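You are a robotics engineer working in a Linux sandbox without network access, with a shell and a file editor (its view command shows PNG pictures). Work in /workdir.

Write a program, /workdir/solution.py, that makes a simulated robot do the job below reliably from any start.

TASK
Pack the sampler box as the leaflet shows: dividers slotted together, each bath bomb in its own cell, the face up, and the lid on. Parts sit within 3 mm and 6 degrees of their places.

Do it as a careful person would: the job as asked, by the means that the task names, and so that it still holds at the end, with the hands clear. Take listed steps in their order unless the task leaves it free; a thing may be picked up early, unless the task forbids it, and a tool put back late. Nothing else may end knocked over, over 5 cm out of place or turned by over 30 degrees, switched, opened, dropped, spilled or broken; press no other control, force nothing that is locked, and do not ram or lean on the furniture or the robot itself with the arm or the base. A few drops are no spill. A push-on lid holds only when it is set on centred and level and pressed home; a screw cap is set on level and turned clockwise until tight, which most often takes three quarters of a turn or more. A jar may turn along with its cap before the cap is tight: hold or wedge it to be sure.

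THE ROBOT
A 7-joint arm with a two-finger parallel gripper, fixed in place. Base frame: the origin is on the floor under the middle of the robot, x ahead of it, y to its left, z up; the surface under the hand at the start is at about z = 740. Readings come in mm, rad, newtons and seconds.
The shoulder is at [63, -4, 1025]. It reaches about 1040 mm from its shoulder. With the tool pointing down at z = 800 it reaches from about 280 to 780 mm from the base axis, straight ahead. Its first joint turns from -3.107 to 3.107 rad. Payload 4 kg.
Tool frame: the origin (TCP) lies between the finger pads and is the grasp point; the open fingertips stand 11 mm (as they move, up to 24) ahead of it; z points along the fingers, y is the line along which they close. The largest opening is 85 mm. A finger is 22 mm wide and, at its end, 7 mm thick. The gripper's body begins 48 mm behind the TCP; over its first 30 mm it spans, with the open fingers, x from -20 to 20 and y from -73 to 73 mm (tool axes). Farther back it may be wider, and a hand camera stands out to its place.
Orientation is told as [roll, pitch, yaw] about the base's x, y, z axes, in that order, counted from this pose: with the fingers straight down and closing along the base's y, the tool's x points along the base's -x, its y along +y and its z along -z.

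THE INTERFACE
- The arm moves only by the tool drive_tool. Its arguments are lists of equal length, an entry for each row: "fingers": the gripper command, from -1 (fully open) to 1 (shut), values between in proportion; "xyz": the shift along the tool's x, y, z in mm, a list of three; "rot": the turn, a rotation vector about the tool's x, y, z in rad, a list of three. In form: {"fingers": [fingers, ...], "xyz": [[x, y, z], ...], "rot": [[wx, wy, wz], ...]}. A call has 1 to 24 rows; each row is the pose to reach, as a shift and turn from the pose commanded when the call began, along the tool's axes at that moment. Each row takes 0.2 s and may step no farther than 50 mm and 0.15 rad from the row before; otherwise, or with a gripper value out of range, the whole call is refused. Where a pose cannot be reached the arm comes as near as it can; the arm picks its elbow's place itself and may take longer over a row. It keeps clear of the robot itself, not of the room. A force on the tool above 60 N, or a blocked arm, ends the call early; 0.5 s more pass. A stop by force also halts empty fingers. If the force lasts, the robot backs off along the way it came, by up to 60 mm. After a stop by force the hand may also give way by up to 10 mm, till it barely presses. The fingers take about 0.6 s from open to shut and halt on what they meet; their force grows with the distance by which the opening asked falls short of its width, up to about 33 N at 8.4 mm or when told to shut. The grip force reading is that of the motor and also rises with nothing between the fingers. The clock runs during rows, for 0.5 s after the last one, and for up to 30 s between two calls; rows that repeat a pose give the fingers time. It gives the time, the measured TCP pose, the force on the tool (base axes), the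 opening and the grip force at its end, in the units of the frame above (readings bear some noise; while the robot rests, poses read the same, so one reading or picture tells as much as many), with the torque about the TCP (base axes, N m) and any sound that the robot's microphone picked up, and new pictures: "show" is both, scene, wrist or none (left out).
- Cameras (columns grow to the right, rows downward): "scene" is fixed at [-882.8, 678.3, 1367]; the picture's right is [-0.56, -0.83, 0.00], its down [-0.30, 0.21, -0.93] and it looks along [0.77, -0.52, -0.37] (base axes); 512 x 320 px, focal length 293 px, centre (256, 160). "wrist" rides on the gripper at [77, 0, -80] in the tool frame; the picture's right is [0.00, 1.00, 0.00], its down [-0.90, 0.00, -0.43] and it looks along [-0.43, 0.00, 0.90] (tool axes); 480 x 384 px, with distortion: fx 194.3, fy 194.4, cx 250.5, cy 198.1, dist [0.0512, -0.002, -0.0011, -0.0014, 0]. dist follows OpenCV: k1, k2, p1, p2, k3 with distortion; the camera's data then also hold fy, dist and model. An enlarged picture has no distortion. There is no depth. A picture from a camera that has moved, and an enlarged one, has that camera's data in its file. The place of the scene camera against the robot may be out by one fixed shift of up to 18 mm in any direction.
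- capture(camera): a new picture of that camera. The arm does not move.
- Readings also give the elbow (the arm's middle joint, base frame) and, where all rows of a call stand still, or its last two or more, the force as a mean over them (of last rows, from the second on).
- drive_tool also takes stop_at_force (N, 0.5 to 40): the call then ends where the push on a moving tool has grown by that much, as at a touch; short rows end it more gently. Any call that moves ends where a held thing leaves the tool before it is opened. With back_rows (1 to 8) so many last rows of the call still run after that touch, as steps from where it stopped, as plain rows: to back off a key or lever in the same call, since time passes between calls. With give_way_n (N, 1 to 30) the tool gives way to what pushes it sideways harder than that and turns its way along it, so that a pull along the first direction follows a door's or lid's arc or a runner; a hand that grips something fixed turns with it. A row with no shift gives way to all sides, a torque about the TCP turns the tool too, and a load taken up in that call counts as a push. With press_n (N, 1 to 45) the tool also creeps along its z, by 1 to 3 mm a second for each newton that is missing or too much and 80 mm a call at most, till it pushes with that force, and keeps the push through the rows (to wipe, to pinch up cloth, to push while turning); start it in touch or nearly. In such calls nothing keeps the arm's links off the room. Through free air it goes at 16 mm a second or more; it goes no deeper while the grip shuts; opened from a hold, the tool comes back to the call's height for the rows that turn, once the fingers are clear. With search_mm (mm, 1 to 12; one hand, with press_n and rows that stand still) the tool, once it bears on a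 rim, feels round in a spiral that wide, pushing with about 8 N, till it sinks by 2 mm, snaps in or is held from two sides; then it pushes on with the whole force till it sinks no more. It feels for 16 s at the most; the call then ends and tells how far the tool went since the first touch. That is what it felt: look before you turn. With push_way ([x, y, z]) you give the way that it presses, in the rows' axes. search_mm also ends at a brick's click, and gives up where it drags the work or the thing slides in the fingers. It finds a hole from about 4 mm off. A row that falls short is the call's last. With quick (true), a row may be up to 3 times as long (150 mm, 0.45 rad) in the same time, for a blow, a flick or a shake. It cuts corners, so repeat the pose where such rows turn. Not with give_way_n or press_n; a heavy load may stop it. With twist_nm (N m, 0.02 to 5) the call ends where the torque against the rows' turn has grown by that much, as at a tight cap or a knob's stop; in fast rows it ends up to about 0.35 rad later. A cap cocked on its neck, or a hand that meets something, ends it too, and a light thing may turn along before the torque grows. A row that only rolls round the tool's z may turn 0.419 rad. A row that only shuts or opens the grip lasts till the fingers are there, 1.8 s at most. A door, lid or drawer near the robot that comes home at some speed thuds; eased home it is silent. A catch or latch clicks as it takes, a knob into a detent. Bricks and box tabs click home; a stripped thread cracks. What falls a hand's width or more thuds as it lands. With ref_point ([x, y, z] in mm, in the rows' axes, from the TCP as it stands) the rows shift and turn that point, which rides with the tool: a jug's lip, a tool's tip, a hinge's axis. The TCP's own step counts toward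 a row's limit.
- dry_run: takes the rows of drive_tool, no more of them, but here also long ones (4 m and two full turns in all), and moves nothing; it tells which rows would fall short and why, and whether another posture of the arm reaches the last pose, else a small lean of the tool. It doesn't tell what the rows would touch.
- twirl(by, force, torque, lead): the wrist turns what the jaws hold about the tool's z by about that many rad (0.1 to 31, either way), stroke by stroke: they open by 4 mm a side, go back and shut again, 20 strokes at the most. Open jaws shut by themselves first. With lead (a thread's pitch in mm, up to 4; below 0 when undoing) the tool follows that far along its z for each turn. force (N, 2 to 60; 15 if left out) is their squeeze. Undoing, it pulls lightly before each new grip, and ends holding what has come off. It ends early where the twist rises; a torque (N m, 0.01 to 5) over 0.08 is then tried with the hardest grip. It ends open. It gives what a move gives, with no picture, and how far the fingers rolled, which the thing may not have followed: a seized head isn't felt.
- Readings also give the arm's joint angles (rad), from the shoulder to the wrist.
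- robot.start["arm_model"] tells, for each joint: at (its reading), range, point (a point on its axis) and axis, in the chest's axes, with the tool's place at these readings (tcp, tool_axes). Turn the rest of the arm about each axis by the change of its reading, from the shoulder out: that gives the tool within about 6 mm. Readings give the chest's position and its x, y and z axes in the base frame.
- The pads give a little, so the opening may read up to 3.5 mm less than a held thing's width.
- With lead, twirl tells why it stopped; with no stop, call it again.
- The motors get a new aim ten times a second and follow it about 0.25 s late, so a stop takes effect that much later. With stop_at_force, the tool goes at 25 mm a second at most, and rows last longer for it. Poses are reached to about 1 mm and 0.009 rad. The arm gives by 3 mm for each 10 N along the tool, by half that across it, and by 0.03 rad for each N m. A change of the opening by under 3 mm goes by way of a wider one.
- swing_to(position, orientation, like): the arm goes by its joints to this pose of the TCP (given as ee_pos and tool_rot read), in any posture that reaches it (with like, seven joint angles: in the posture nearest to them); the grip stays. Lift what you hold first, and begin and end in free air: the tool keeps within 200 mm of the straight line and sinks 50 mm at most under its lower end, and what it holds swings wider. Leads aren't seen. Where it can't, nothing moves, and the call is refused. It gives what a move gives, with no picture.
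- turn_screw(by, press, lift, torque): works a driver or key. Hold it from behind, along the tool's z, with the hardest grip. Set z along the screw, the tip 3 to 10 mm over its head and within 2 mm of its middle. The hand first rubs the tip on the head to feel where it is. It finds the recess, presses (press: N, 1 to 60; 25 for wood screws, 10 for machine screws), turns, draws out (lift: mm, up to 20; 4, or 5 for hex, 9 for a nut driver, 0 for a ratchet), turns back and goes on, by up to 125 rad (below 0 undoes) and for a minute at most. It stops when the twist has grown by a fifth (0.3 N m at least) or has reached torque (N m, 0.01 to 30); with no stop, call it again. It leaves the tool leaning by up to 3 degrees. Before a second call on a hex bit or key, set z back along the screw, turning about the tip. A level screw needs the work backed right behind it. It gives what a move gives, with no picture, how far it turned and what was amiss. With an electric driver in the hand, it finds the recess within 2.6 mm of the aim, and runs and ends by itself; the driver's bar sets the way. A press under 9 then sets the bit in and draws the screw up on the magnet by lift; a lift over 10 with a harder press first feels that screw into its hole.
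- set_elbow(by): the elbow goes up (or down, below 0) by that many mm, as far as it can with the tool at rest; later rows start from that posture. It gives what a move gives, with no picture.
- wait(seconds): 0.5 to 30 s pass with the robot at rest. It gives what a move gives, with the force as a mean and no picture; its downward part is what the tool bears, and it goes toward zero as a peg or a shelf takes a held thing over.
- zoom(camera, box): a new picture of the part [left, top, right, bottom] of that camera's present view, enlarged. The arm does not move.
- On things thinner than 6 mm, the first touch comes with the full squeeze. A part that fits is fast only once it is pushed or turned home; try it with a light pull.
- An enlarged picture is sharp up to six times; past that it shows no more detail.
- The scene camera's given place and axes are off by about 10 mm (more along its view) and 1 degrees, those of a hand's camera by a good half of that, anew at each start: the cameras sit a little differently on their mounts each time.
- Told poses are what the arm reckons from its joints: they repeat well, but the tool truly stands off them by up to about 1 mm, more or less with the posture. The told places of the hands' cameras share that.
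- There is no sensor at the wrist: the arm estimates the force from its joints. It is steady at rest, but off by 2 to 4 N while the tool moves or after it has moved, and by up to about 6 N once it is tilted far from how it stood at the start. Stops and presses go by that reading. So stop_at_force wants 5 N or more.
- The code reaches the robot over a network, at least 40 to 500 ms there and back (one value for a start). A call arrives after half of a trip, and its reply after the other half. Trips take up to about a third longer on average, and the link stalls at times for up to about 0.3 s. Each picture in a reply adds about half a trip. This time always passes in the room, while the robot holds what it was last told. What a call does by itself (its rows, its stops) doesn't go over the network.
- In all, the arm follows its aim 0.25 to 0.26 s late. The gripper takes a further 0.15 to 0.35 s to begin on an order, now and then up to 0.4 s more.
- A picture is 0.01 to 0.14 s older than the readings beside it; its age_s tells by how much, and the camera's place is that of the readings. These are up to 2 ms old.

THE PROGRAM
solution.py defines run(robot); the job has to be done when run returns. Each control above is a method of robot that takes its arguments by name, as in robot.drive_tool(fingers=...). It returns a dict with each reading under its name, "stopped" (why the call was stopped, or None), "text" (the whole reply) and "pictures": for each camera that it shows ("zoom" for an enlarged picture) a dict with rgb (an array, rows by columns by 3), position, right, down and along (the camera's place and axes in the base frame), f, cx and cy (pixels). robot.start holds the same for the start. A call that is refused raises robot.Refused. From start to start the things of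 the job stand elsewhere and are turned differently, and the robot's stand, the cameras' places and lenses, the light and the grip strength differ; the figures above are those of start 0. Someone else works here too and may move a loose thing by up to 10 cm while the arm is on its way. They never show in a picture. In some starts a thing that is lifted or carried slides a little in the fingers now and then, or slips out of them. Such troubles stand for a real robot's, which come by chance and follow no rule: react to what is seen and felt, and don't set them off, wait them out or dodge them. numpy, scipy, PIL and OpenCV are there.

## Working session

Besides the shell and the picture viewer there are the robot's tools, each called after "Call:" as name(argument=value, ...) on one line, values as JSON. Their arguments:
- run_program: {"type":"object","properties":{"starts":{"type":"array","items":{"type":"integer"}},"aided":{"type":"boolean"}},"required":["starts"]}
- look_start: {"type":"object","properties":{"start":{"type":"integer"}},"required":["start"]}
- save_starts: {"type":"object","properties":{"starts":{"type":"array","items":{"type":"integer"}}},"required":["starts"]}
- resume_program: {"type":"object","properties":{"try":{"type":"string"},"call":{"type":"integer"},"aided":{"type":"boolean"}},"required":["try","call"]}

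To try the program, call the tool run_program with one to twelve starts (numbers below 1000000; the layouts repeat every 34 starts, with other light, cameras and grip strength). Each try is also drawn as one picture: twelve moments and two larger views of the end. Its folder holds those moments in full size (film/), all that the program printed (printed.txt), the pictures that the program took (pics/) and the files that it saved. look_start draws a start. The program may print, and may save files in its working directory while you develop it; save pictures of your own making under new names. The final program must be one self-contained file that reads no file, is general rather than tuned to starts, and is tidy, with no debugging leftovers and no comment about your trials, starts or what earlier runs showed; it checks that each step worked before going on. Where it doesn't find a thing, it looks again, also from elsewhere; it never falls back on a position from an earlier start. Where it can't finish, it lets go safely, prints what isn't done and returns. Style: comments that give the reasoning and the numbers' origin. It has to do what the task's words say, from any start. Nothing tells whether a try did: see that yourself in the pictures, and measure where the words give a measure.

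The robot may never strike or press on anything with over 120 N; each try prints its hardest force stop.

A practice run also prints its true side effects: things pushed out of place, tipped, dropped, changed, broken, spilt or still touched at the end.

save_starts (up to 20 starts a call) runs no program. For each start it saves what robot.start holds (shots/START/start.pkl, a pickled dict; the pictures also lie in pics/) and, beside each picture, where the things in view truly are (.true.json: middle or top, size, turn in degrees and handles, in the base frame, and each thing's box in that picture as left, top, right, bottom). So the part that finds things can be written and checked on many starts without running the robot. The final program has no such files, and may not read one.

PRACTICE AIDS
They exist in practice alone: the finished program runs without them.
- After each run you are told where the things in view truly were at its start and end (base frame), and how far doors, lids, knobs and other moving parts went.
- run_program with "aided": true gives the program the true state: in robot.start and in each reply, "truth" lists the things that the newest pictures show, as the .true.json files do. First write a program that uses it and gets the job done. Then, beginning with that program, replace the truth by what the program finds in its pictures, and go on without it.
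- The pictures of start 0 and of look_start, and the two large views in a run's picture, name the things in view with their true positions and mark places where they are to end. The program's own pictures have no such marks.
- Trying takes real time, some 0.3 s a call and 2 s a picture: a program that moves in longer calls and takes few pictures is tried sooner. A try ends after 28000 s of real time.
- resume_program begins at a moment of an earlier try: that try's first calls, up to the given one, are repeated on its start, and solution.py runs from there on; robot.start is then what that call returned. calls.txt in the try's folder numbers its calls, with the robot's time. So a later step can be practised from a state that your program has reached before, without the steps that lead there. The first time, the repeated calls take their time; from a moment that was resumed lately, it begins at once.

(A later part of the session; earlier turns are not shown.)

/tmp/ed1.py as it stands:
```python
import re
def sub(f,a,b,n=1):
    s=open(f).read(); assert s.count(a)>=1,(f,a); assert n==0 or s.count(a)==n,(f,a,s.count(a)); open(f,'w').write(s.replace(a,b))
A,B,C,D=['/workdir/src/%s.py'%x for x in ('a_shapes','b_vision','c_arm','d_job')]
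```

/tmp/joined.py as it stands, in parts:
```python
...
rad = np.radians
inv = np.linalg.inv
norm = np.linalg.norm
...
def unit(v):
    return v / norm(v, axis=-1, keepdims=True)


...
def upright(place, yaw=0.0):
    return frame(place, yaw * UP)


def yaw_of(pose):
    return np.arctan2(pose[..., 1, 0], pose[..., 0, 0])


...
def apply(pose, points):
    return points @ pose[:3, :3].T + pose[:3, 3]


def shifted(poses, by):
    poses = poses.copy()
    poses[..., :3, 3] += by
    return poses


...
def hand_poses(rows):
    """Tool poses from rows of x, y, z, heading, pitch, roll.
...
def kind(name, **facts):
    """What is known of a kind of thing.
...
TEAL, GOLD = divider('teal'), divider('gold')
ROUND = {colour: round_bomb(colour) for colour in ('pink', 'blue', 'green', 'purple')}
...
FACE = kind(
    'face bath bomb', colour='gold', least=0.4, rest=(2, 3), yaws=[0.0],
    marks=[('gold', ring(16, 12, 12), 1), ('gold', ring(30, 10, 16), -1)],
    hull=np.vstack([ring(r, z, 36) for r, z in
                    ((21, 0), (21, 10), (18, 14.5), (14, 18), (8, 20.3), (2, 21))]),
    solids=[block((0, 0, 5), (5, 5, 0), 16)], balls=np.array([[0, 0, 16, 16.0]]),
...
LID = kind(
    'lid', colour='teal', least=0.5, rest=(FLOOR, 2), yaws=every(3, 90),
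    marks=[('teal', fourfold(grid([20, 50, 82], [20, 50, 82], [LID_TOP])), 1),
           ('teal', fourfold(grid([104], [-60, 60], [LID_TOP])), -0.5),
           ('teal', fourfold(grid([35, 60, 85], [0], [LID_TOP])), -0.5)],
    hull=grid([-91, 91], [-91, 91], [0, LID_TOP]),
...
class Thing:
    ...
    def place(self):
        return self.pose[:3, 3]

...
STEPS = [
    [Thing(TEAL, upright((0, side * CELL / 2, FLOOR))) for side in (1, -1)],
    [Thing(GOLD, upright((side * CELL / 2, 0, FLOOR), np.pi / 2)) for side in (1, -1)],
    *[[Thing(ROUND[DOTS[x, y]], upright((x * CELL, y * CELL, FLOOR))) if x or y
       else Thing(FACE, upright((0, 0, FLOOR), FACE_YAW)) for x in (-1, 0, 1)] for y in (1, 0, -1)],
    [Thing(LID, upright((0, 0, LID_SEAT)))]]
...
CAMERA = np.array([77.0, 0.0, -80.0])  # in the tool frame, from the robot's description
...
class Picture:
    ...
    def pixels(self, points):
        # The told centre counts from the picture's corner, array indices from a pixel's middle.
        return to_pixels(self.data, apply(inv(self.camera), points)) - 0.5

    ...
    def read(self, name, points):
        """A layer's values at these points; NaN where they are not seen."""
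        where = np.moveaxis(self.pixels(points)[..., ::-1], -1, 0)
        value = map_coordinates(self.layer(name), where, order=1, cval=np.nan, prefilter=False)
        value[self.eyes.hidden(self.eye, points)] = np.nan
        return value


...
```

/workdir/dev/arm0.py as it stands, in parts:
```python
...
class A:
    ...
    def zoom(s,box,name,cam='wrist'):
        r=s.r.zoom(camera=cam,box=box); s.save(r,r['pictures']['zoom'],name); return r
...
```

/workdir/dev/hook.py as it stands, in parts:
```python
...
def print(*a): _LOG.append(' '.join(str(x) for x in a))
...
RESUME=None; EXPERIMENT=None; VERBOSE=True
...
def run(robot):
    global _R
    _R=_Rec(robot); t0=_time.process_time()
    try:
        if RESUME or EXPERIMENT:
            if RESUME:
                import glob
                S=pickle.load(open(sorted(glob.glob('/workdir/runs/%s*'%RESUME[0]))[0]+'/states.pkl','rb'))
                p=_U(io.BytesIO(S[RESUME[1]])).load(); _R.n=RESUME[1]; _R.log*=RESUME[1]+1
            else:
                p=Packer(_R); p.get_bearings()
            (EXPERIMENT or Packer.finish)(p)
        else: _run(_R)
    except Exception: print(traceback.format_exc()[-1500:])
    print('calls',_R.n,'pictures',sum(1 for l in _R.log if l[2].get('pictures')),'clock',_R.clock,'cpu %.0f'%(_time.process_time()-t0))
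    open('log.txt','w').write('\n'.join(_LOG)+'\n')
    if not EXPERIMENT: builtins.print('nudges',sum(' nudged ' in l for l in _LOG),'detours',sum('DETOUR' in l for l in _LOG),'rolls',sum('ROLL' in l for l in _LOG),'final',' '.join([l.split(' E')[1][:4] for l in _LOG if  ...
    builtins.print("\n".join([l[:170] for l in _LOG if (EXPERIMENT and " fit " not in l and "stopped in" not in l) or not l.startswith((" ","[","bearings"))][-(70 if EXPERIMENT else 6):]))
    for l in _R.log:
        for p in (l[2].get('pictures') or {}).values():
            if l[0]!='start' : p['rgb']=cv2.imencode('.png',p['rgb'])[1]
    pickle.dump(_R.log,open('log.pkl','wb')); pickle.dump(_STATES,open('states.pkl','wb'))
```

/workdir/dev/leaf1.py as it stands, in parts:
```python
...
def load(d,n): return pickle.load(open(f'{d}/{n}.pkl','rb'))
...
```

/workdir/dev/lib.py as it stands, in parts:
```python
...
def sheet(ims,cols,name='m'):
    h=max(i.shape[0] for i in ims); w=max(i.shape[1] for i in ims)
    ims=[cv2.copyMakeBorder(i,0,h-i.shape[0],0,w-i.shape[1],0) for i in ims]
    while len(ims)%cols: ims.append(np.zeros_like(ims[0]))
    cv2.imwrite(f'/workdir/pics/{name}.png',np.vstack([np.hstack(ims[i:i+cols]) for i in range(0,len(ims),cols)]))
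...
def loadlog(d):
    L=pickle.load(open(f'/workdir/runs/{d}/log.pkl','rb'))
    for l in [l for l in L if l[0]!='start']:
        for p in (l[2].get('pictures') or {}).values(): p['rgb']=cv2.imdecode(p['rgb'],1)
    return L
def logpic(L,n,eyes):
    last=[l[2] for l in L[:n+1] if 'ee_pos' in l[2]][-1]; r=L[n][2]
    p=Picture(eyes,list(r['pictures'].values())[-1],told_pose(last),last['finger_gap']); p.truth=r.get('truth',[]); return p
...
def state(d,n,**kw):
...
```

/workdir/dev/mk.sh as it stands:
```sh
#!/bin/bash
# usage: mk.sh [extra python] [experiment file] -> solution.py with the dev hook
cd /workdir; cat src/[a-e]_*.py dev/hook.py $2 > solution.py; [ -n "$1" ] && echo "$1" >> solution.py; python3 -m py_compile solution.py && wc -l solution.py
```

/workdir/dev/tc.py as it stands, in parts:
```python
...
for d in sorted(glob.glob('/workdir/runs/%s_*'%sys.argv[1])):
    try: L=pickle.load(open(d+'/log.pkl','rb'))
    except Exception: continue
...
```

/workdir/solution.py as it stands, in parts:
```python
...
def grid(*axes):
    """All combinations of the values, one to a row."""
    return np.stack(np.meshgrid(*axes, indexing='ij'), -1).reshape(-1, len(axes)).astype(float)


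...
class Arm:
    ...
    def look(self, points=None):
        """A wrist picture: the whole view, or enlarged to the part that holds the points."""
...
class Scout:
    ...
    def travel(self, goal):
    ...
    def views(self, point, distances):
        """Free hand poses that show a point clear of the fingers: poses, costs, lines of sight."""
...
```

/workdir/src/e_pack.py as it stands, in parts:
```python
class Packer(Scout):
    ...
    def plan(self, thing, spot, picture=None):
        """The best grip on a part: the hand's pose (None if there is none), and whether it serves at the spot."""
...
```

View /workdir/pics/m.png

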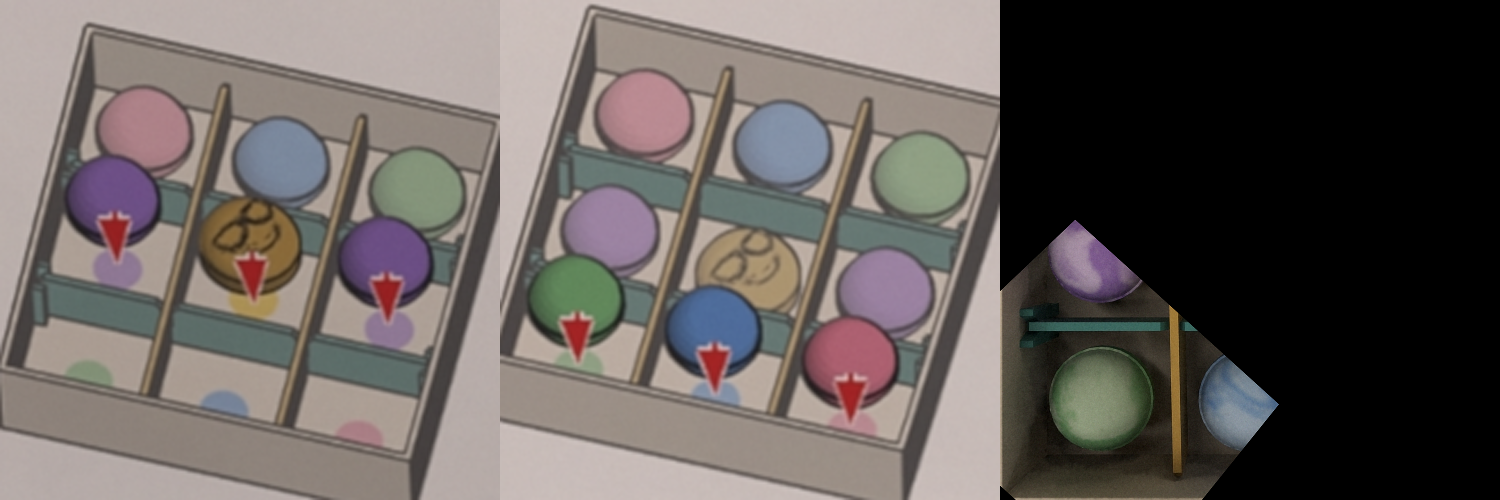

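```bash
cd /workdir && python3 - <<'EOF'
exec(open('/workdir/dev/lib.py').read())
ims=[]
for d in ('038_start34','038_start39','038_start66'):
    L=loadlog(d); ks=sorted(pickle.load(open(f'runs/{d}/states.pkl','rb'))); p=state(d,ks[-2])
    n=[i for i,l in enumerate(L) if l[0]=='zoom' and i>ks[-2]][0]
    pic=logpic(L,n,p.eyes)
    g=np.stack(np.meshgrid(np.linspace(-95,95,450),np.linspace(95,-95,450)),-1)
    P=apply(p.box.pose,np.dstack([g,np.full((450,450),22.)]))
    q=pic.pixels(P).astype(np.float32)
    ims.append(cv2.remap(pic.data['rgb'][:,:,::-1].copy(),q[...,0],q[...,1],cv2.INTER_CUBIC))
sheet(ims,3)
EOF
```

```text
(no output)
```

View /workdir/pics/m.png

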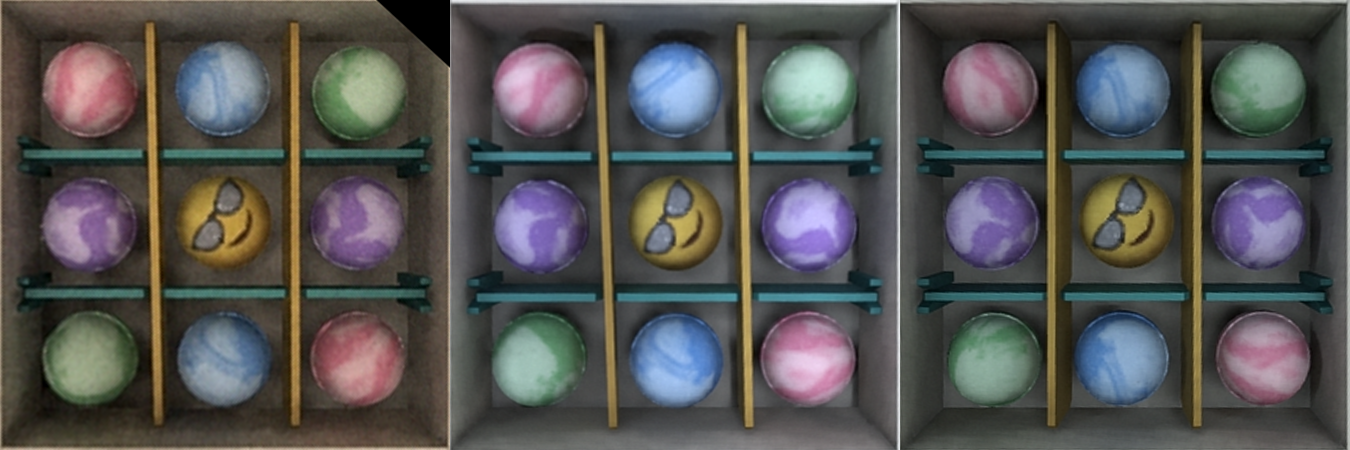

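```bash
cd /workdir && ls runs/006_start17 runs/006_start5 | head -50; head -30 dev/x2.py; tail -30 runs/006_start17/solution.py
```

```text
runs/006_start17:
calls.txt
film
film.png
pics
printed.txt
s0.pkl
s1.pkl
s2.pkl
solution.py
start.pkl

runs/006_start5:
calls.txt
film
film.png
pics
printed.txt
s0.pkl
s1.pkl
s2.pkl
solution.py
start.pkl
def EXPERIMENT(p):
    arm=p.arm; S=p.eyes.sheet
    n=S[:3,2]; c=apply(S,np.array([20,90,0]))
    h=np.arctan2(-n[1],-n[0]); T=hand_poses([0,0,0,h,rad(65),0])[0]
    eye=c+260*unit(n+[0,0,.5]); T=shifted(T,eye-T[:3,:3]@CAMERA)
    p.travel(T)
    arm.look(apply(S,grid([-210,210],[0,297],[0])))
    for x in (-100,0,100): arm.look(apply(S,grid([x-45,x+45],[105,175],[0])))
            m=min(n,24-hold)
            fr=[(i+1)/n for i in range(m)]
            fr+= [fr[-1]]*hold
            s.last=s.r.drive_tool(fingers=[s.f]*len(fr),xyz=[(d*t).tolist() for t in fr],rot=[(w*t).tolist() for t in fr],**kw)
            s.p=s.p+s.R@(d*fr[-1]); s.R=s.R@rv(w*fr[-1])
            if s.last['stopped']:
                print('STOP',s.last['stopped'],s.last['ee_pos'],s.last['force']); s.sync(); return s.last
            if m==n: break
        s.rep('go')
        return s.last
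    def save(s,r,pic,name):
        pickle.dump(dict(pic=pic,last={k:v for k,v in r.items() if k!='pictures'}),open(name+'.pkl','wb'))
    def shot(s,name,cam='wrist'):
        r=s.r.capture(camera=cam); s.save(r,r['pictures'][cam],name); s.pic=r['pictures'][cam]; return r
    def zoom(s,box,name,cam='wrist'):
        r=s.r.zoom(camera=cam,box=box); s.save(r,r['pictures']['zoom'],name); return r
    def campose(s,target,R,dist):
        return np.array(target)-R@np.array([-.429,0,.903])*dist-R@np.array([77,0,-80.])
def truth(r,name):
    return [t for t in r['truth'] if t['name']==name]
def run(robot):
    a=A(robot)
    pickle.dump(robot.start,open('start.pkl','wb'))
    a.go([a.p[0],a.p[1],1140])
    for i,az in enumerate(np.radians([10,45,80])):
        R=ori(az+np.pi,np.radians(30),az)
        p=np.r_[a.k.hub+470*np.array([np.cos(az),np.sin(az)]),1130]
        if i==0: a.swing(p,R)
        else: a.go(p,R,hold=2)
        a.shot(f's{i}')
```

```bash
cd /workdir && cp solution.py /tmp/sol_hook.py && cat > dev/x10.py <<'EOF'
def EXPERIMENT(p):
    arm=p.arm; S=p.eyes.sheet
    c=apply(S,np.array([-50,135,0]))
    poses,cost,rays=p.views(c,[200,260])
    p.travel(poses[np.argmin(cost+10*(rays@S[:3,2]))])
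    for x in (-150,-50,50): arm.look(apply(S,grid([x-45,x+45],[105,175],[0])))
EOF
dev/mk.sh "VERBOSE=False" dev/x10.py
```

```text
1856 solution.py
```

Call:
run_program(starts=[2,7,12,22,28])

```text
start 2: the program ran to its end; ended at 68 s after 28 calls; force stops 0; side effects: none; picture: runs/039_start2/film.png
truly, at the start (base frame, mm): sampler box middle [588.0, 300.0, 763.0], turned 140.0 degrees; card divider middle [617.0, -35.0, 758.0], turned -47.0 degrees; card divider middle [641.0, -12.0, 758.0], turned -47.0 degrees; card divider middle [665.0, 10.0, 758.0], turned -47.0 degrees; card divider middle [689.0, 33.0, 758.0], turned -47.0 degrees; mini bath bomb middle [547.0, 594.0, 758.0], turned 156.0 degrees; mini bath bomb middle [454.0, 477.0, 762.0], turned -131.0 degrees; mini face bath bomb middle [264.0, 525.0, 755.0], turned -104.0 degrees; mini bath bomb middle [108.0, 441.0, 758.0], turned -101.0 degrees; mini bath bomb middle [346.0, 463.0, 762.0], turned 64.0 degrees; mini bath bomb middle [397.0, 404.0, 762.0], turned -157.0 degrees; mini bath bomb middle [360.0, 256.0, 758.0], turned 64.0 degrees; sampler lid middle [778.0, 117.0, 765.0], turned -47.0 degrees; bath bomb pan middle [332.0, 452.0, 745.0], turned -45.0 degrees
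truly, at the end (base frame, mm): sampler box middle [588.0, 300.0, 763.0], turned 140.0 degrees; card divider middle [617.0, -35.0, 758.0], turned -47.0 degrees; card divider middle [641.0, -12.0, 758.0], turned -47.0 degrees; card divider middle [665.0, 10.0, 758.0], turned -47.0 degrees; card divider middle [689.0, 33.0, 758.0], turned -47.0 degrees; mini bath bomb middle [452.0, 151.0, 758.0], turned -150.0 degrees; sampler lid middle [778.0, 117.0, 765.0], turned -47.0 degrees; sampler leaflet middle [818.0, 419.0, 873.0], turned -48.0 degrees; divider pan middle [724.0, 66.0, 747.0], turned -47.0 degrees; bath bomb pan middle [332.0, 452.0, 745.0], turned -45.0 degrees
bearings t=67 mount [ 3.2 -3.6  4.5] box (587.6 300.8 739.7|140.5 t0.0) leaflet (820.2 424.5 739.4|-47.8 t0.1) [('lid', 0.93, 778, 119), ('face', 0.75, 262, 527), ('face'
Traceback (most recent call last):
  File "solution.py", line 1839, in run
    (EXPERIMENT or Packer.finish)(p)
    ~~~~~~~~~~~~~~~~~~~~~~~~~~~~~^^^
  File "solution.py",
calls 28 pictures 13 clock 67.3 cpu 10

start 7: the program ran to its end; ended at 63 s after 29 calls; force stops 0; side effects: none; picture: runs/039_start7/film.png
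truly, at the start (base frame, mm): sampler box middle [609.0, 346.0, 763.0], turned -170.0 degrees; card divider middle [658.0, 3.0, 758.0], turned -46.0 degrees; card divider middle [682.0, 26.0, 758.0], turned -46.0 degrees; card divider middle [705.0, 49.0, 758.0], turned -46.0 degrees; card divider middle [729.0, 72.0, 758.0], turned -46.0 degrees; mini bath bomb middle [245.0, 468.0, 762.0], turned -43.0 degrees; mini bath bomb middle [319.0, 532.0, 762.0], turned 114.0 degrees; mini bath bomb middle [378.0, 573.0, 762.0], turned 169.0 degrees; mini bath bomb middle [472.0, 611.0, 758.0], turned -174.0 degrees; mini face bath bomb middle [345.0, 358.0, 755.0], turned 71.0 degrees; mini bath bomb middle [325.0, 281.0, 758.0], turned 31.0 degrees; mini bath bomb middle [489.0, 233.0, 758.0], turned -112.0 degrees; mini bath bomb middle [414.0, 516.0, 762.0], turned -153.0 degrees; mini bath bomb middle [245.0, 659.0, 758.0], turned -35.0 degrees; sampler lid middle [817.0, 157.0, 765.0], turned -46.0 degrees; divider pan middle [763.0, 105.0, 747.0], turned -46.0 degrees
truly, at the end (base frame, mm): sampler box middle [609.0, 346.0, 763.0], turned -170.0 degrees; card divider middle [658.0, 3.0, 758.0], turned -46.0 degrees; card divider middle [682.0, 26.0, 758.0], turned -46.0 degrees; card divider middle [705.0, 49.0, 758.0], turned -46.0 degrees; card divider middle [729.0, 72.0, 758.0], turned -46.0 degrees; mini bath bomb middle [245.0, 468.0, 762.0], turned -43.0 degrees; mini bath bomb middle [319.0, 532.0, 762.0], turned 114.0 degrees; mini bath bomb middle [378.0, 573.0, 762.0], turned 169.0 degrees; mini bath bomb middle [472.0, 611.0, 758.0], turned -174.0 degrees; mini face bath bomb middle [345.0, 358.0, 755.0], turned 71.0 degrees; mini bath bomb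 middle [325.0, 281.0, 758.0], turned 31.0 degrees; mini bath bomb middle [489.0, 233.0, 758.0], turned -112.0 degrees; mini bath bomb middle [414.0, 516.0, 762.0], turned -153.0 degrees; mini bath bomb middle [245.0, 659.0, 758.0], turned -35.0 degrees; sampler lid middle [817.0, 157.0, 765.0], turned -46.0 degrees; sampler leaflet middle [803.0, 490.0, 873.0], turned -46.0 degrees
bearings t=63 mount [ 8.5 -4.5 -9. ] box (608.4 346.2 740.4|9.8 t0.0) leaflet (805.6 494.1 740.4|-47.2 t0.0) [('lid', 0.93, 814, 158), ('face', 0.69, 343, 359), ('pink', 
Traceback (most recent call last):
  File "solution.py", line 1839, in run
    (EXPERIMENT or Packer.finish)(p)
    ~~~~~~~~~~~~~~~~~~~~~~~~~~~~~^^^
  File "solution.py",
calls 29 pictures 13 clock 63.0 cpu 7

start 12: the program ran to its end; ended at 64 s after 30 calls; force stops 0; side effects: none; picture: runs/039_start12/film.png
truly, at the start (base frame, mm): sampler box middle [540.0, 403.0, 763.0], turned 75.0 degrees; card divider middle [614.0, 43.0, 758.0], turned -46.0 degrees; card divider middle [637.0, 66.0, 758.0], turned -46.0 degrees; card divider middle [661.0, 89.0, 758.0], turned -46.0 degrees; card divider middle [685.0, 112.0, 758.0], turned -46.0 degrees; mini bath bomb middle [293.0, 573.0, 762.0], turned -131.0 degrees; mini bath bomb middle [119.0, 664.0, 758.0], turned 159.0 degrees; mini bath bomb middle [101.0, 524.0, 758.0], turned 83.0 degrees; mini bath bomb middle [353.0, 344.0, 758.0], turned -59.0 degrees; mini face bath bomb middle [410.0, 769.0, 751.0], turned -102.0 degrees; mini bath bomb middle [188.0, 401.0, 758.0], turned 168.0 degrees; mini bath bomb middle [266.0, 470.0, 762.0], turned -165.0 degrees; mini bath bomb middle [213.0, 595.0, 762.0], turned -80.0 degrees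; mini bath bomb middle [469.0, 229.0, 758.0], turned 84.0 degrees; sampler lid middle [774.0, 197.0, 765.0], turned -46.0 degrees; divider pan middle [720.0, 145.0, 747.0], turned -46.0 degrees
truly, at the end (base frame, mm): sampler box middle [540.0, 403.0, 763.0], turned 75.0 degrees; card divider middle [661.0, 89.0, 758.0], turned -46.0 degrees; card divider middle [685.0, 112.0, 758.0], turned -46.0 degrees; mini bath bomb middle [293.0, 573.0, 762.0], turned -131.0 degrees; mini bath bomb middle [119.0, 664.0, 758.0], turned 159.0 degrees; mini bath bomb middle [101.0, 524.0, 758.0], turned 83.0 degrees; mini bath bomb middle [353.0, 344.0, 758.0], turned -59.0 degrees; mini face bath bomb middle [410.0, 769.0, 751.0], turned -102.0 degrees; mini bath bomb middle [188.0, 401.0, 758.0], turned 168.0 degrees; mini bath bomb middle [266.0, 470.0, 762.0], turned -165.0 degrees; mini bath bomb middle [213.0, 595.0, 762.0], turned -80.0 degrees; mini bath bomb middle [469.0, 229.0, 758.0], turned 84.0 degrees; sampler lid middle [774.0, 197.0, 765.0], turned -46.0 degrees; divider pan middle [720.0, 145.0, 747.0], turned -46.0 degrees; sampler leaflet middle [758.0, 531.0, 873.0], turned -41.0 degrees; bath bomb pan middle [296.0, 558.0, 745.0], turned -45.0 degrees
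bearings t=63 mount [ 2.2 -0.5  5.9] box (540.1 402.5 740.2|74.8 t0.0) leaflet (761.1 536.4 740.1|-41.7 t0.0) [('lid', 0.93, 775, 197), ('face', 0.73, 409, 767), ('pink',
Traceback (most recent call last):
  File "solution.py", line 1839, in run
    (EXPERIMENT or Packer.finish)(p)
    ~~~~~~~~~~~~~~~~~~~~~~~~~~~~~^^^
  File "solution.py",
calls 30 pictures 13 clock 63.4 cpu 6

start 22: the program ran to its end; ended at 63 s after 29 calls; force stops 0; side effects: none; picture: runs/039_start22/film.png
truly, at the start (base frame, mm): sampler box middle [520.0, 307.0, 763.0], turned 101.0 degrees; card divider middle [592.0, 5.0, 758.0], turned -45.0 degrees; card divider middle [662.0, 75.0, 758.0], turned -45.0 degrees; mini bath bomb middle [457.0, 114.0, 758.0], turned 30.0 degrees; mini bath bomb middle [80.0, 604.0, 758.0], turned -16.0 degrees; mini bath bomb middle [177.0, 478.0, 762.0], turned -72.0 degrees; mini bath bomb middle [426.0, 667.0, 758.0], turned -53.0 degrees; mini face bath bomb middle [79.0, 504.0, 751.0], turned -144.0 degrees; mini bath bomb middle [201.0, 619.0, 758.0], turned 115.0 degrees; mini bath bomb middle [306.0, 270.0, 758.0], turned 174.0 degrees; mini bath bomb middle [297.0, 590.0, 762.0], turned 2.0 degrees; mini bath bomb middle [428.0, 535.0, 762.0], turned 14.0 degrees; sampler lid middle [749.0, 162.0, 765.0], turned -45.0 degrees; bath bomb pan middle [296.0, 487.0, 745.0], turned -45.0 degrees
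truly, at the end (base frame, mm): sampler box middle [520.0, 307.0, 763.0], turned 101.0 degrees; card divider middle [592.0, 5.0, 758.0], turned -45.0 degrees; card divider middle [615.0, 28.0, 758.0], turned -45.0 degrees; card divider middle [639.0, 52.0, 758.0], turned -45.0 degrees; card divider middle [662.0, 75.0, 758.0], turned -45.0 degrees; mini bath bomb middle [457.0, 114.0, 758.0], turned 30.0 degrees; mini bath bomb middle [80.0, 604.0, 758.0], turned -16.0 degrees; mini bath bomb middle [177.0, 478.0, 762.0], turned -72.0 degrees; mini bath bomb middle [426.0, 667.0, 758.0], turned -53.0 degrees; mini face bath bomb middle [79.0, 504.0, 751.0], turned -144.0 degrees; mini bath bomb middle [201.0, 619.0, 758.0], turned 115.0 degrees; mini bath bomb middle [306.0, 270.0, 758.0], turned 174.0 degrees; mini bath bomb middle [297.0, 590.0, 762.0], turned 2.0 degrees; mini bath bomb middle [428.0, 535.0, 762.0], turned 14.0 degrees; sampler lid middle [749.0, 162.0, 765.0], turned -45.0 degrees; sampler leaflet middle [686.0, 537.0, 873.0], turned -44.0 degrees
bearings t=63 mount [0.4 0.3 1. ] box (520.5 306.3 739.7|101.0 t0.0) leaflet (688.1 540.5 739.8|-43.3 t0.1) [('lid', 0.93, 751, 164), ('face', 0.78, 79, 503), ('pink', 0.
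Traceback (most recent call last):
  File "solution.py", line 1839, in run
    (EXPERIMENT or Packer.finish)(p)
    ~~~~~~~~~~~~~~~~~~~~~~~~~~~~~^^^
  File "solution.py",
calls 29 pictures 13 clock 62.9 cpu 9

start 28: the program ran to its end; ended at 80 s after 30 calls; force stops 0; side effects: none; picture: runs/039_start28/film.png
truly, at the start (base frame, mm): sampler box middle [517.0, 267.0, 763.0], turned 114.0 degrees; card divider middle [627.0, -30.0, 758.0], turned -45.0 degrees; card divider middle [651.0, -7.0, 758.0], turned -45.0 degrees; card divider middle [674.0, 16.0, 758.0], turned -45.0 degrees; card divider middle [697.0, 40.0, 758.0], turned -45.0 degrees; mini bath bomb middle [393.0, 417.0, 762.0], turned -70.0 degrees; mini bath bomb middle [360.0, 521.0, 762.0], turned 123.0 degrees; mini bath bomb middle [494.0, 468.0, 762.0], turned -45.0 degrees; mini bath bomb middle [233.0, 490.0, 762.0], turned -120.0 degrees; mini face bath bomb middle [450.0, 614.0, 751.0], turned 27.0 degrees; mini bath bomb middle [142.0, 512.0, 758.0], turned 102.0 degrees; mini bath bomb middle [291.0, 414.0, 762.0], turned 140.0 degrees; mini bath bomb middle [190.0, 609.0, 758.0], turned -130.0 degrees; mini bath bomb middle [632.0, 372.0, 758.0], turned -27.0 degrees; sampler lid middle [784.0, 127.0, 765.0], turned -45.0 degrees; bath bomb pan middle [332.0, 452.0, 745.0], turned -45.0 degrees
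truly, at the end (base frame, mm): sampler box middle [478.0, 232.0, 763.0], turned 114.0 degrees; card divider middle [627.0, -30.0, 758.0], turned -45.0 degrees; card divider middle [651.0, -7.0, 758.0], turned -45.0 degrees; card divider middle [674.0, 16.0, 758.0], turned -45.0 degrees; card divider middle [697.0, 40.0, 758.0], turned -45.0 degrees; mini bath bomb middle [393.0, 417.0, 762.0], turned -70.0 degrees; mini bath bomb middle [360.0, 521.0, 762.0], turned 123.0 degrees; mini bath bomb middle [494.0, 468.0, 762.0], turned -45.0 degrees; mini bath bomb middle [233.0, 490.0, 762.0], turned -120.0 degrees; mini face bath bomb middle [450.0, 614.0, 751.0], turned 27.0 degrees; mini bath bomb middle [142.0, 512.0, 758.0], turned 102.0 degrees; mini bath bomb middle [291.0, 414.0, 762.0], turned 140.0 degrees; mini bath bomb middle [190.0, 609.0, 758.0], turned -130.0 degrees; mini bath bomb middle [632.0, 372.0, 758.0], turned -27.0 degrees; sampler lid middle [784.0, 127.0, 765.0], turned -45.0 degrees; sampler leaflet middle [762.0, 470.0, 873.0], turned -39.0 degrees
Traceback (most recent call last):
  File "solution.py", line 1838, in run
    p=Packer(_R); p.get_bearings()
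                  ~~~~~~~~~~~~~~^^
  File "solution.py", lin
calls 30 pictures 13 clock 78.9 cpu 5
```

```bash
cd /workdir && cat > dev/x10.py <<'EOF'
def EXPERIMENT(p):
    arm=p.arm; S=p.eyes.sheet
    n=S[:3,2]; c=apply(S,np.array([-40,120,0]))
    h=np.arctan2(-n[1],-n[0]); T=hand_poses([0,0,0,h,rad(65),0])[0]
    eye=c+260*unit(n+[0,0,.5]); T=shifted(T,eye-T[:3,:3]@CAMERA)
    p.travel(T)
    for x in (-150,-50,50): arm.look(apply(S,grid([x-45,x+45],[105,175],[0])))
_run2=run
def run(robot):
    global RESUME
    import glob
    for d in glob.glob('/workdir/runs/039_start*'):
        L=pickle.load(open(d+'/log.pkl','rb')); e=[l[2]['ee_pos'] for l in L if 'ee_pos' in l[2]][-1]
        if norm(np.subtract(e,robot.start['ee_pos']))<2: RESUME=(d.split('/')[-1],len(L)-1)
    _run2(robot)
EOF
sed -i "s|glob.glob('/workdir/runs/%s\*'%RESUME\[0\]))\[0\]|glob.glob('/workdir/runs/%s*'%RESUME[0]),key=len)[0]|" dev/hook.py; dev/mk.sh "VERBOSE=False" dev/x10.py
```

```text
1865 solution.py
```

Call:
resume_program(try="039_start2", call=28)

```text
start 2: the program ran to its end; ended at 85 s after 6 calls; force stops 0; side effects: none; picture: runs/040_start2/film.png
truly, at the start (base frame, mm): sampler box middle [588.0, 300.0, 763.0], turned 140.0 degrees; card divider middle [617.0, -35.0, 758.0], turned -47.0 degrees; card divider middle [641.0, -12.0, 758.0], turned -47.0 degrees; card divider middle [665.0, 10.0, 758.0], turned -47.0 degrees; card divider middle [689.0, 33.0, 758.0], turned -47.0 degrees; mini bath bomb middle [547.0, 594.0, 758.0], turned 156.0 degrees; mini bath bomb middle [454.0, 477.0, 762.0], turned -131.0 degrees; mini face bath bomb middle [264.0, 525.0, 755.0], turned -104.0 degrees; mini bath bomb middle [108.0, 441.0,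 758.0], turned -101.0 degrees; mini bath bomb middle [346.0, 463.0, 762.0], turned 64.0 degrees; mini bath bomb middle [397.0, 404.0, 762.0], turned -157.0 degrees; mini bath bomb middle [360.0, 256.0, 758.0], turned 64.0 degrees; sampler lid middle [778.0, 117.0, 765.0], turned -47.0 degrees; bath bomb pan middle [332.0, 452.0, 745.0], turned -45.0 degrees
truly, at the end (base frame, mm): sampler box middle [588.0, 300.0, 763.0], turned 140.0 degrees; card divider middle [617.0, -35.0, 758.0], turned -47.0 degrees; card divider middle [641.0, -12.0, 758.0], turned -47.0 degrees; card divider middle [665.0, 10.0, 758.0], turned -47.0 degrees; card divider middle [689.0, 33.0, 758.0], turned -47.0 degrees; mini bath bomb middle [547.0, 594.0, 758.0], turned 156.0 degrees; sampler lid middle [778.0, 117.0, 765.0], turned -47.0 degrees; sampler leaflet middle [818.0, 419.0, 873.0], turned -48.0 degrees; divider pan middle [724.0, 66.0, 747.0], turned -47.0 degrees; bath bomb pan middle [332.0, 452.0, 745.0], turned -45.0 degrees
calls 34 pictures 32 clock 82.7 cpu 3
```

Call:
resume_program(try="039_start12", call=30)

```text
start 12: the program ran to its end; ended at 71 s after 5 calls; force stops 0; side effects: none; picture: runs/041_start12/film.png
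truly, at the start (base frame, mm): sampler box middle [540.0, 403.0, 763.0], turned 75.0 degrees; card divider middle [614.0, 43.0, 758.0], turned -46.0 degrees; card divider middle [637.0, 66.0, 758.0], turned -46.0 degrees; card divider middle [661.0, 89.0, 758.0], turned -46.0 degrees; card divider middle [685.0, 112.0, 758.0], turned -46.0 degrees; mini bath bomb middle [293.0, 573.0, 762.0], turned -131.0 degrees; mini bath bomb middle [119.0, 664.0, 758.0], turned 159.0 degrees; mini bath bomb middle [101.0, 524.0, 758.0], turned 83.0 degrees; mini bath bomb middle [353.0, 344.0, 758.0], turned -59.0 degrees; mini face bath bomb middle [410.0, 769.0, 751.0], turned -102.0 degrees; mini bath bomb middle [188.0, 401.0, 758.0], turned 168.0 degrees; mini bath bomb middle [266.0, 470.0, 762.0], turned -165.0 degrees; mini bath bomb middle [213.0, 595.0, 762.0], turned -80.0 degrees; mini bath bomb middle [469.0, 229.0, 758.0], turned 84.0 degrees; sampler lid middle [774.0, 197.0, 765.0], turned -46.0 degrees; divider pan middle [720.0, 145.0, 747.0], turned -46.0 degrees
truly, at the end (base frame, mm): sampler box middle [540.0, 403.0, 763.0], turned 75.0 degrees; card divider middle [661.0, 89.0, 758.0], turned -46.0 degrees; card divider middle [685.0, 112.0, 758.0], turned -46.0 degrees; mini bath bomb middle [293.0, 573.0, 762.0], turned -131.0 degrees; mini bath bomb middle [119.0, 664.0, 758.0], turned 159.0 degrees; mini bath bomb middle [101.0, 524.0, 758.0], turned 83.0 degrees; mini bath bomb middle [353.0, 344.0, 758.0], turned -59.0 degrees; mini face bath bomb middle [410.0, 769.0, 751.0], turned -102.0 degrees; mini bath bomb middle [188.0, 401.0, 758.0], turned 168.0 degrees; mini bath bomb middle [266.0, 470.0, 762.0], turned -165.0 degrees; mini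 bath bomb middle [213.0, 595.0, 762.0], turned -80.0 degrees; mini bath bomb middle [469.0, 229.0, 758.0], turned 84.0 degrees; sampler lid middle [774.0, 197.0, 765.0], turned -46.0 degrees; sampler leaflet middle [758.0, 531.0, 873.0], turned -41.0 degrees; divider pan middle [720.0, 145.0, 747.0], turned -46.0 degrees; bath bomb pan middle [296.0, 558.0, 745.0], turned -45.0 degrees
calls 35 pictures 34 clock 70.3 cpu 0
```

Call:
resume_program(try="039_start22", call=29)

```text
start 22: the program ran to its end; ended at 76 s after 6 calls; force stops 0; side effects: none; picture: runs/042_start22/film.png
truly, at the start (base frame, mm): sampler box middle [520.0, 307.0, 763.0], turned 101.0 degrees; card divider middle [592.0, 5.0, 758.0], turned -45.0 degrees; card divider middle [662.0, 75.0, 758.0], turned -45.0 degrees; mini bath bomb middle [457.0, 114.0, 758.0], turned 30.0 degrees; mini bath bomb middle [80.0, 604.0, 758.0], turned -16.0 degrees; mini bath bomb middle [177.0, 478.0, 762.0], turned -72.0 degrees; mini bath bomb middle [426.0, 667.0, 758.0], turned -53.0 degrees; mini face bath bomb middle [79.0, 504.0, 751.0], turned -144.0 degrees; mini bath bomb middle [201.0, 619.0, 758.0], turned 115.0 degrees; mini bath bomb middle [306.0, 270.0, 758.0], turned 174.0 degrees; mini bath bomb middle [297.0, 590.0, 762.0], turned 2.0 degrees; mini bath bomb middle [428.0, 535.0, 762.0], turned 14.0 degrees; sampler lid middle [749.0, 162.0, 765.0], turned -45.0 degrees; bath bomb pan middle [296.0, 487.0, 745.0], turned -45.0 degrees
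truly, at the end (base frame, mm): sampler box middle [520.0, 307.0, 763.0], turned 101.0 degrees; card divider middle [662.0, 75.0, 758.0], turned -45.0 degrees; mini bath bomb middle [80.0, 604.0, 758.0], turned -16.0 degrees; mini bath bomb middle [177.0, 478.0, 762.0], turned -72.0 degrees; mini bath bomb middle [426.0, 667.0, 758.0], turned -53.0 degrees; mini face bath bomb middle [79.0, 504.0, 751.0], turned -144.0 degrees; mini bath bomb middle [201.0, 619.0, 758.0], turned 115.0 degrees; mini bath bomb middle [306.0, 270.0, 758.0], turned 174.0 degrees; mini bath bomb middle [297.0, 590.0, 762.0], turned 2.0 degrees; mini bath bomb middle [428.0, 535.0, 762.0], turned 14.0 degrees; sampler lid middle [749.0, 162.0, 765.0], turned -45.0 degrees; sampler leaflet middle [686.0, 537.0, 873.0], turned -44.0 degrees; bath bomb pan middle [296.0, 487.0, 745.0], turned -45.0 degrees; divider pan middle [696.0, 109.0, 747.0], turned -45.0 degrees; mould board middle [607.0, 409.0, 523.0], turned -45.0 degrees; red hose plug middle [362.0, 800.0, 785.0], turned -45.0 degrees
calls 35 pictures 33 clock 74.7 cpu 0
```

```bash
cd /workdir && python3 - <<'EOF'
import cv2,numpy as np,glob
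rows=[]
for d in ('040_start2','041_start12','042_start22'):
    fs=sorted(glob.glob(f'runs/{d}/pics/*zoom.png'))[-3:]
    rows.append(np.hstack([cv2.imread(f) for f in fs]))
cv2.imwrite('pics/m.png',np.vstack(rows))
EOF
```

```text
(no output)
```

View /workdir/pics/m.png

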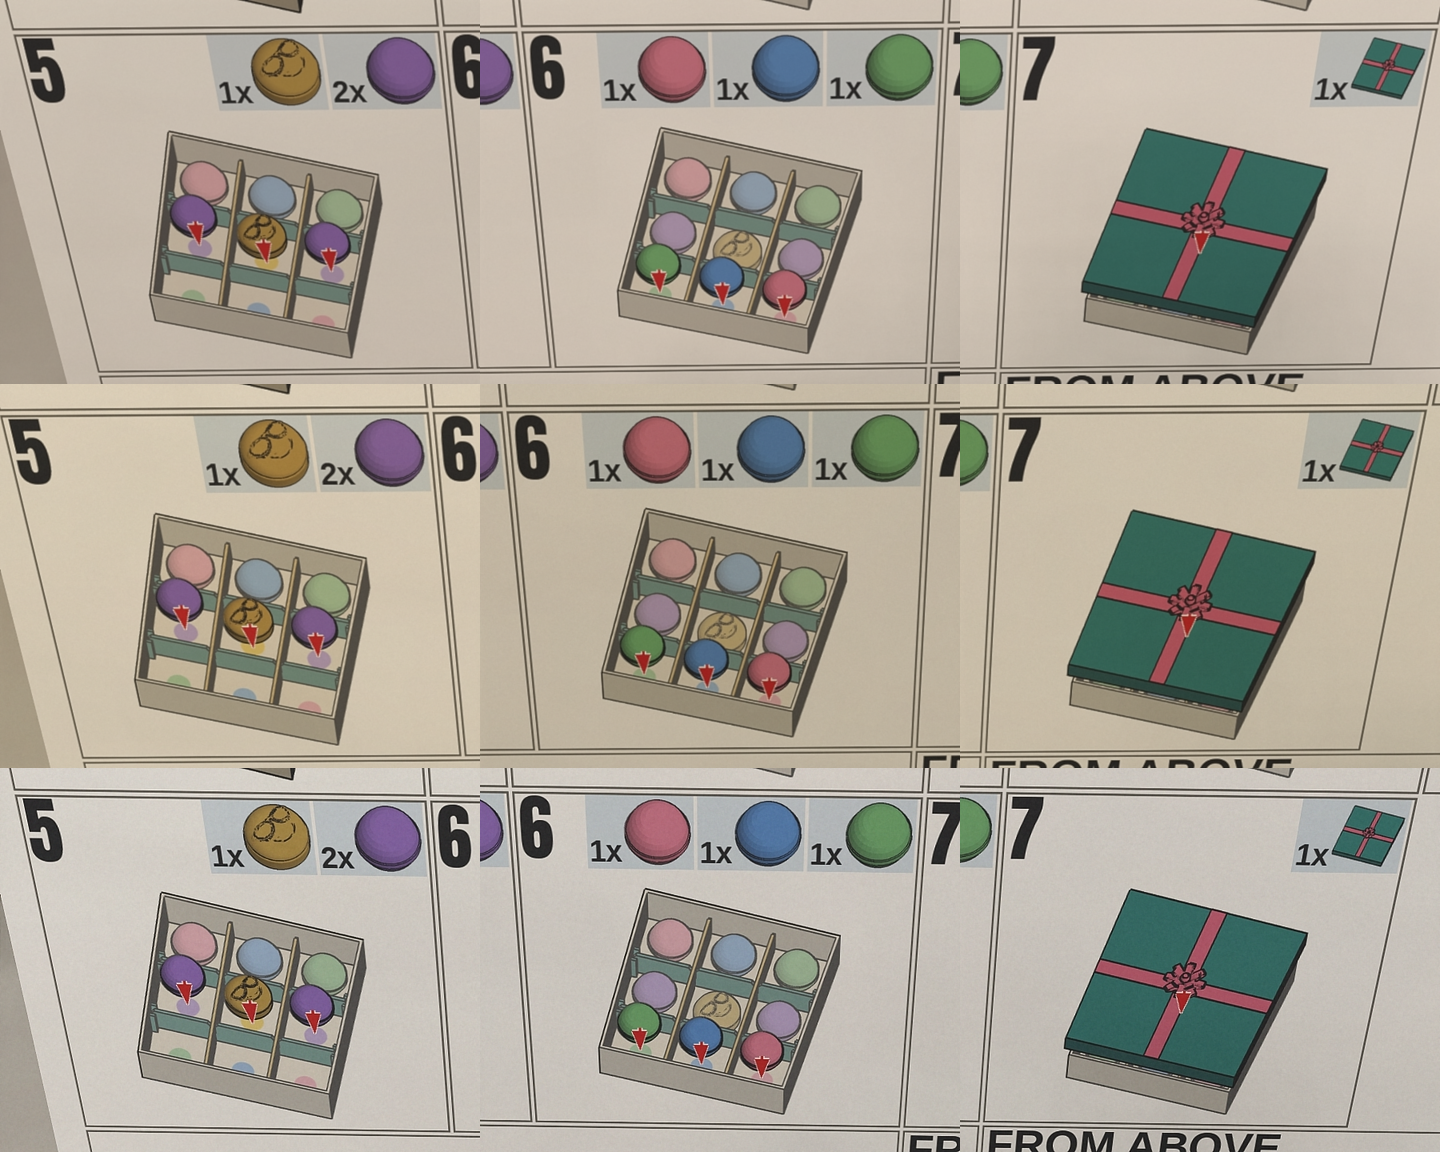

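```bash
cd /workdir && nproc
cat > dev/mc.py <<'EOF'
exec(open('/workdir/dev/lib.py').read())
import copy
rng=np.random.default_rng(1); seen=set(); tot=Counter(); bad=Counter()
for d in sorted(glob.glob('/workdir/runs/03[5678]_*'),reverse=True):
    n=int(d.split('start')[-1])%34
    if n in seen or not os.path.exists(d+'/states.pkl'): continue
    S=pickle.load(open(d+'/states.pkl','rb'))
    if not S: continue
    seen.add(n); p=state(d.split('/')[-1],min(S)); p.home=p.box.place
    spots=sum(STEPS,[])
    real=[t for t in p.loose if t.score>(0.55 if t.kind not in (TEAL,GOLD) else 0)]
    p.loose=real
    for t in [t for t in real if t.kind not in (TEAL,GOLD)]+[p.box]:
        for _ in range(4 if t.kind.name.endswith('bomb') else 8):
            old=t.pose; a=rng.uniform(0,7); r=rng.uniform(45,100)
            t.pose=shifted(old,[r*np.cos(a),r*np.sin(a),0])
            half=87 if t is p.box else 91 if t.kind is LID else 21
            pts=apply(t.pose,grid(np.linspace(-half,half,7),np.linspace(-half,half,7),[0]))
            hit=(abs(apply(inv(p.leaflet.pose),pts)[:,:2])<[210,96]).all(1).any() if p.leaflet else False
            for o in [p.box]+real:
                if o is t: continue
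                h=[87,87] if o is p.box else abs(o.kind.hull).max(0)[:2]
                hit|=(abs(apply(inv(o.pose),pts)[:,:2])<np.add(h,8)).all(1).any()
            if not hit:
                key=t.kind.name.split()[-1] if t.kind is not FACE else 'face'; tot[key]+=1; fails=[]
                for spot in (spots if t is p.box else [s for s in spots if s.kind is t.kind][:1]):
                    p.packed=spots[:spots.index(spot)]
                    th=t if t is not p.box else min([x for x in real if x.kind is spot.kind],key=p.trouble,default=None)
                    if th is None: continue
                    keep=th.pose
                    if th.kind in ROUND.values(): th.pose=upright(th.place,yaw_of(p.box.pose))
                    p.vacated=[x for x in real if x.kind is not th.kind and x.kind in ROUND.values()][:1] if 0 else []
                    take,direct=p.plan(th,spot)
                    if take is None:
                        p.resting_places=lambda k:[1]
                        take,direct=p.plan(th,spot); del p.resting_places
                        fails.append((spot.kind.name,'detour' if take is not None else 'NONE'))
                    th.pose=keep
                p.packed=[]
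                if any(f[1]=='NONE' for f in fails):
                    bad[key]+=1; print(n,key,t.place[:2].round(),'dist %.0f'%norm((t.place-p.arm.shoulder)[:2]),'leaf',(inv(p.leaflet.pose)@t.pose)[:2,3].round(),[f[0] for f in fails if f[1]=='NONE'],flush=True)
            t.pose=old
print(len(seen),tot,bad)
EOF
(OMP_NUM_THREADS=1 nohup python3 dev/mc.py > /tmp/mc.txt 2>&1 &) 
python3 - <<'EOF'
exec(open('/tmp/ed1.py').read()); E='/workdir/src/e_pack.py'
EOF
dev/mk.sh
```

```text
2
1849 solution.py
```

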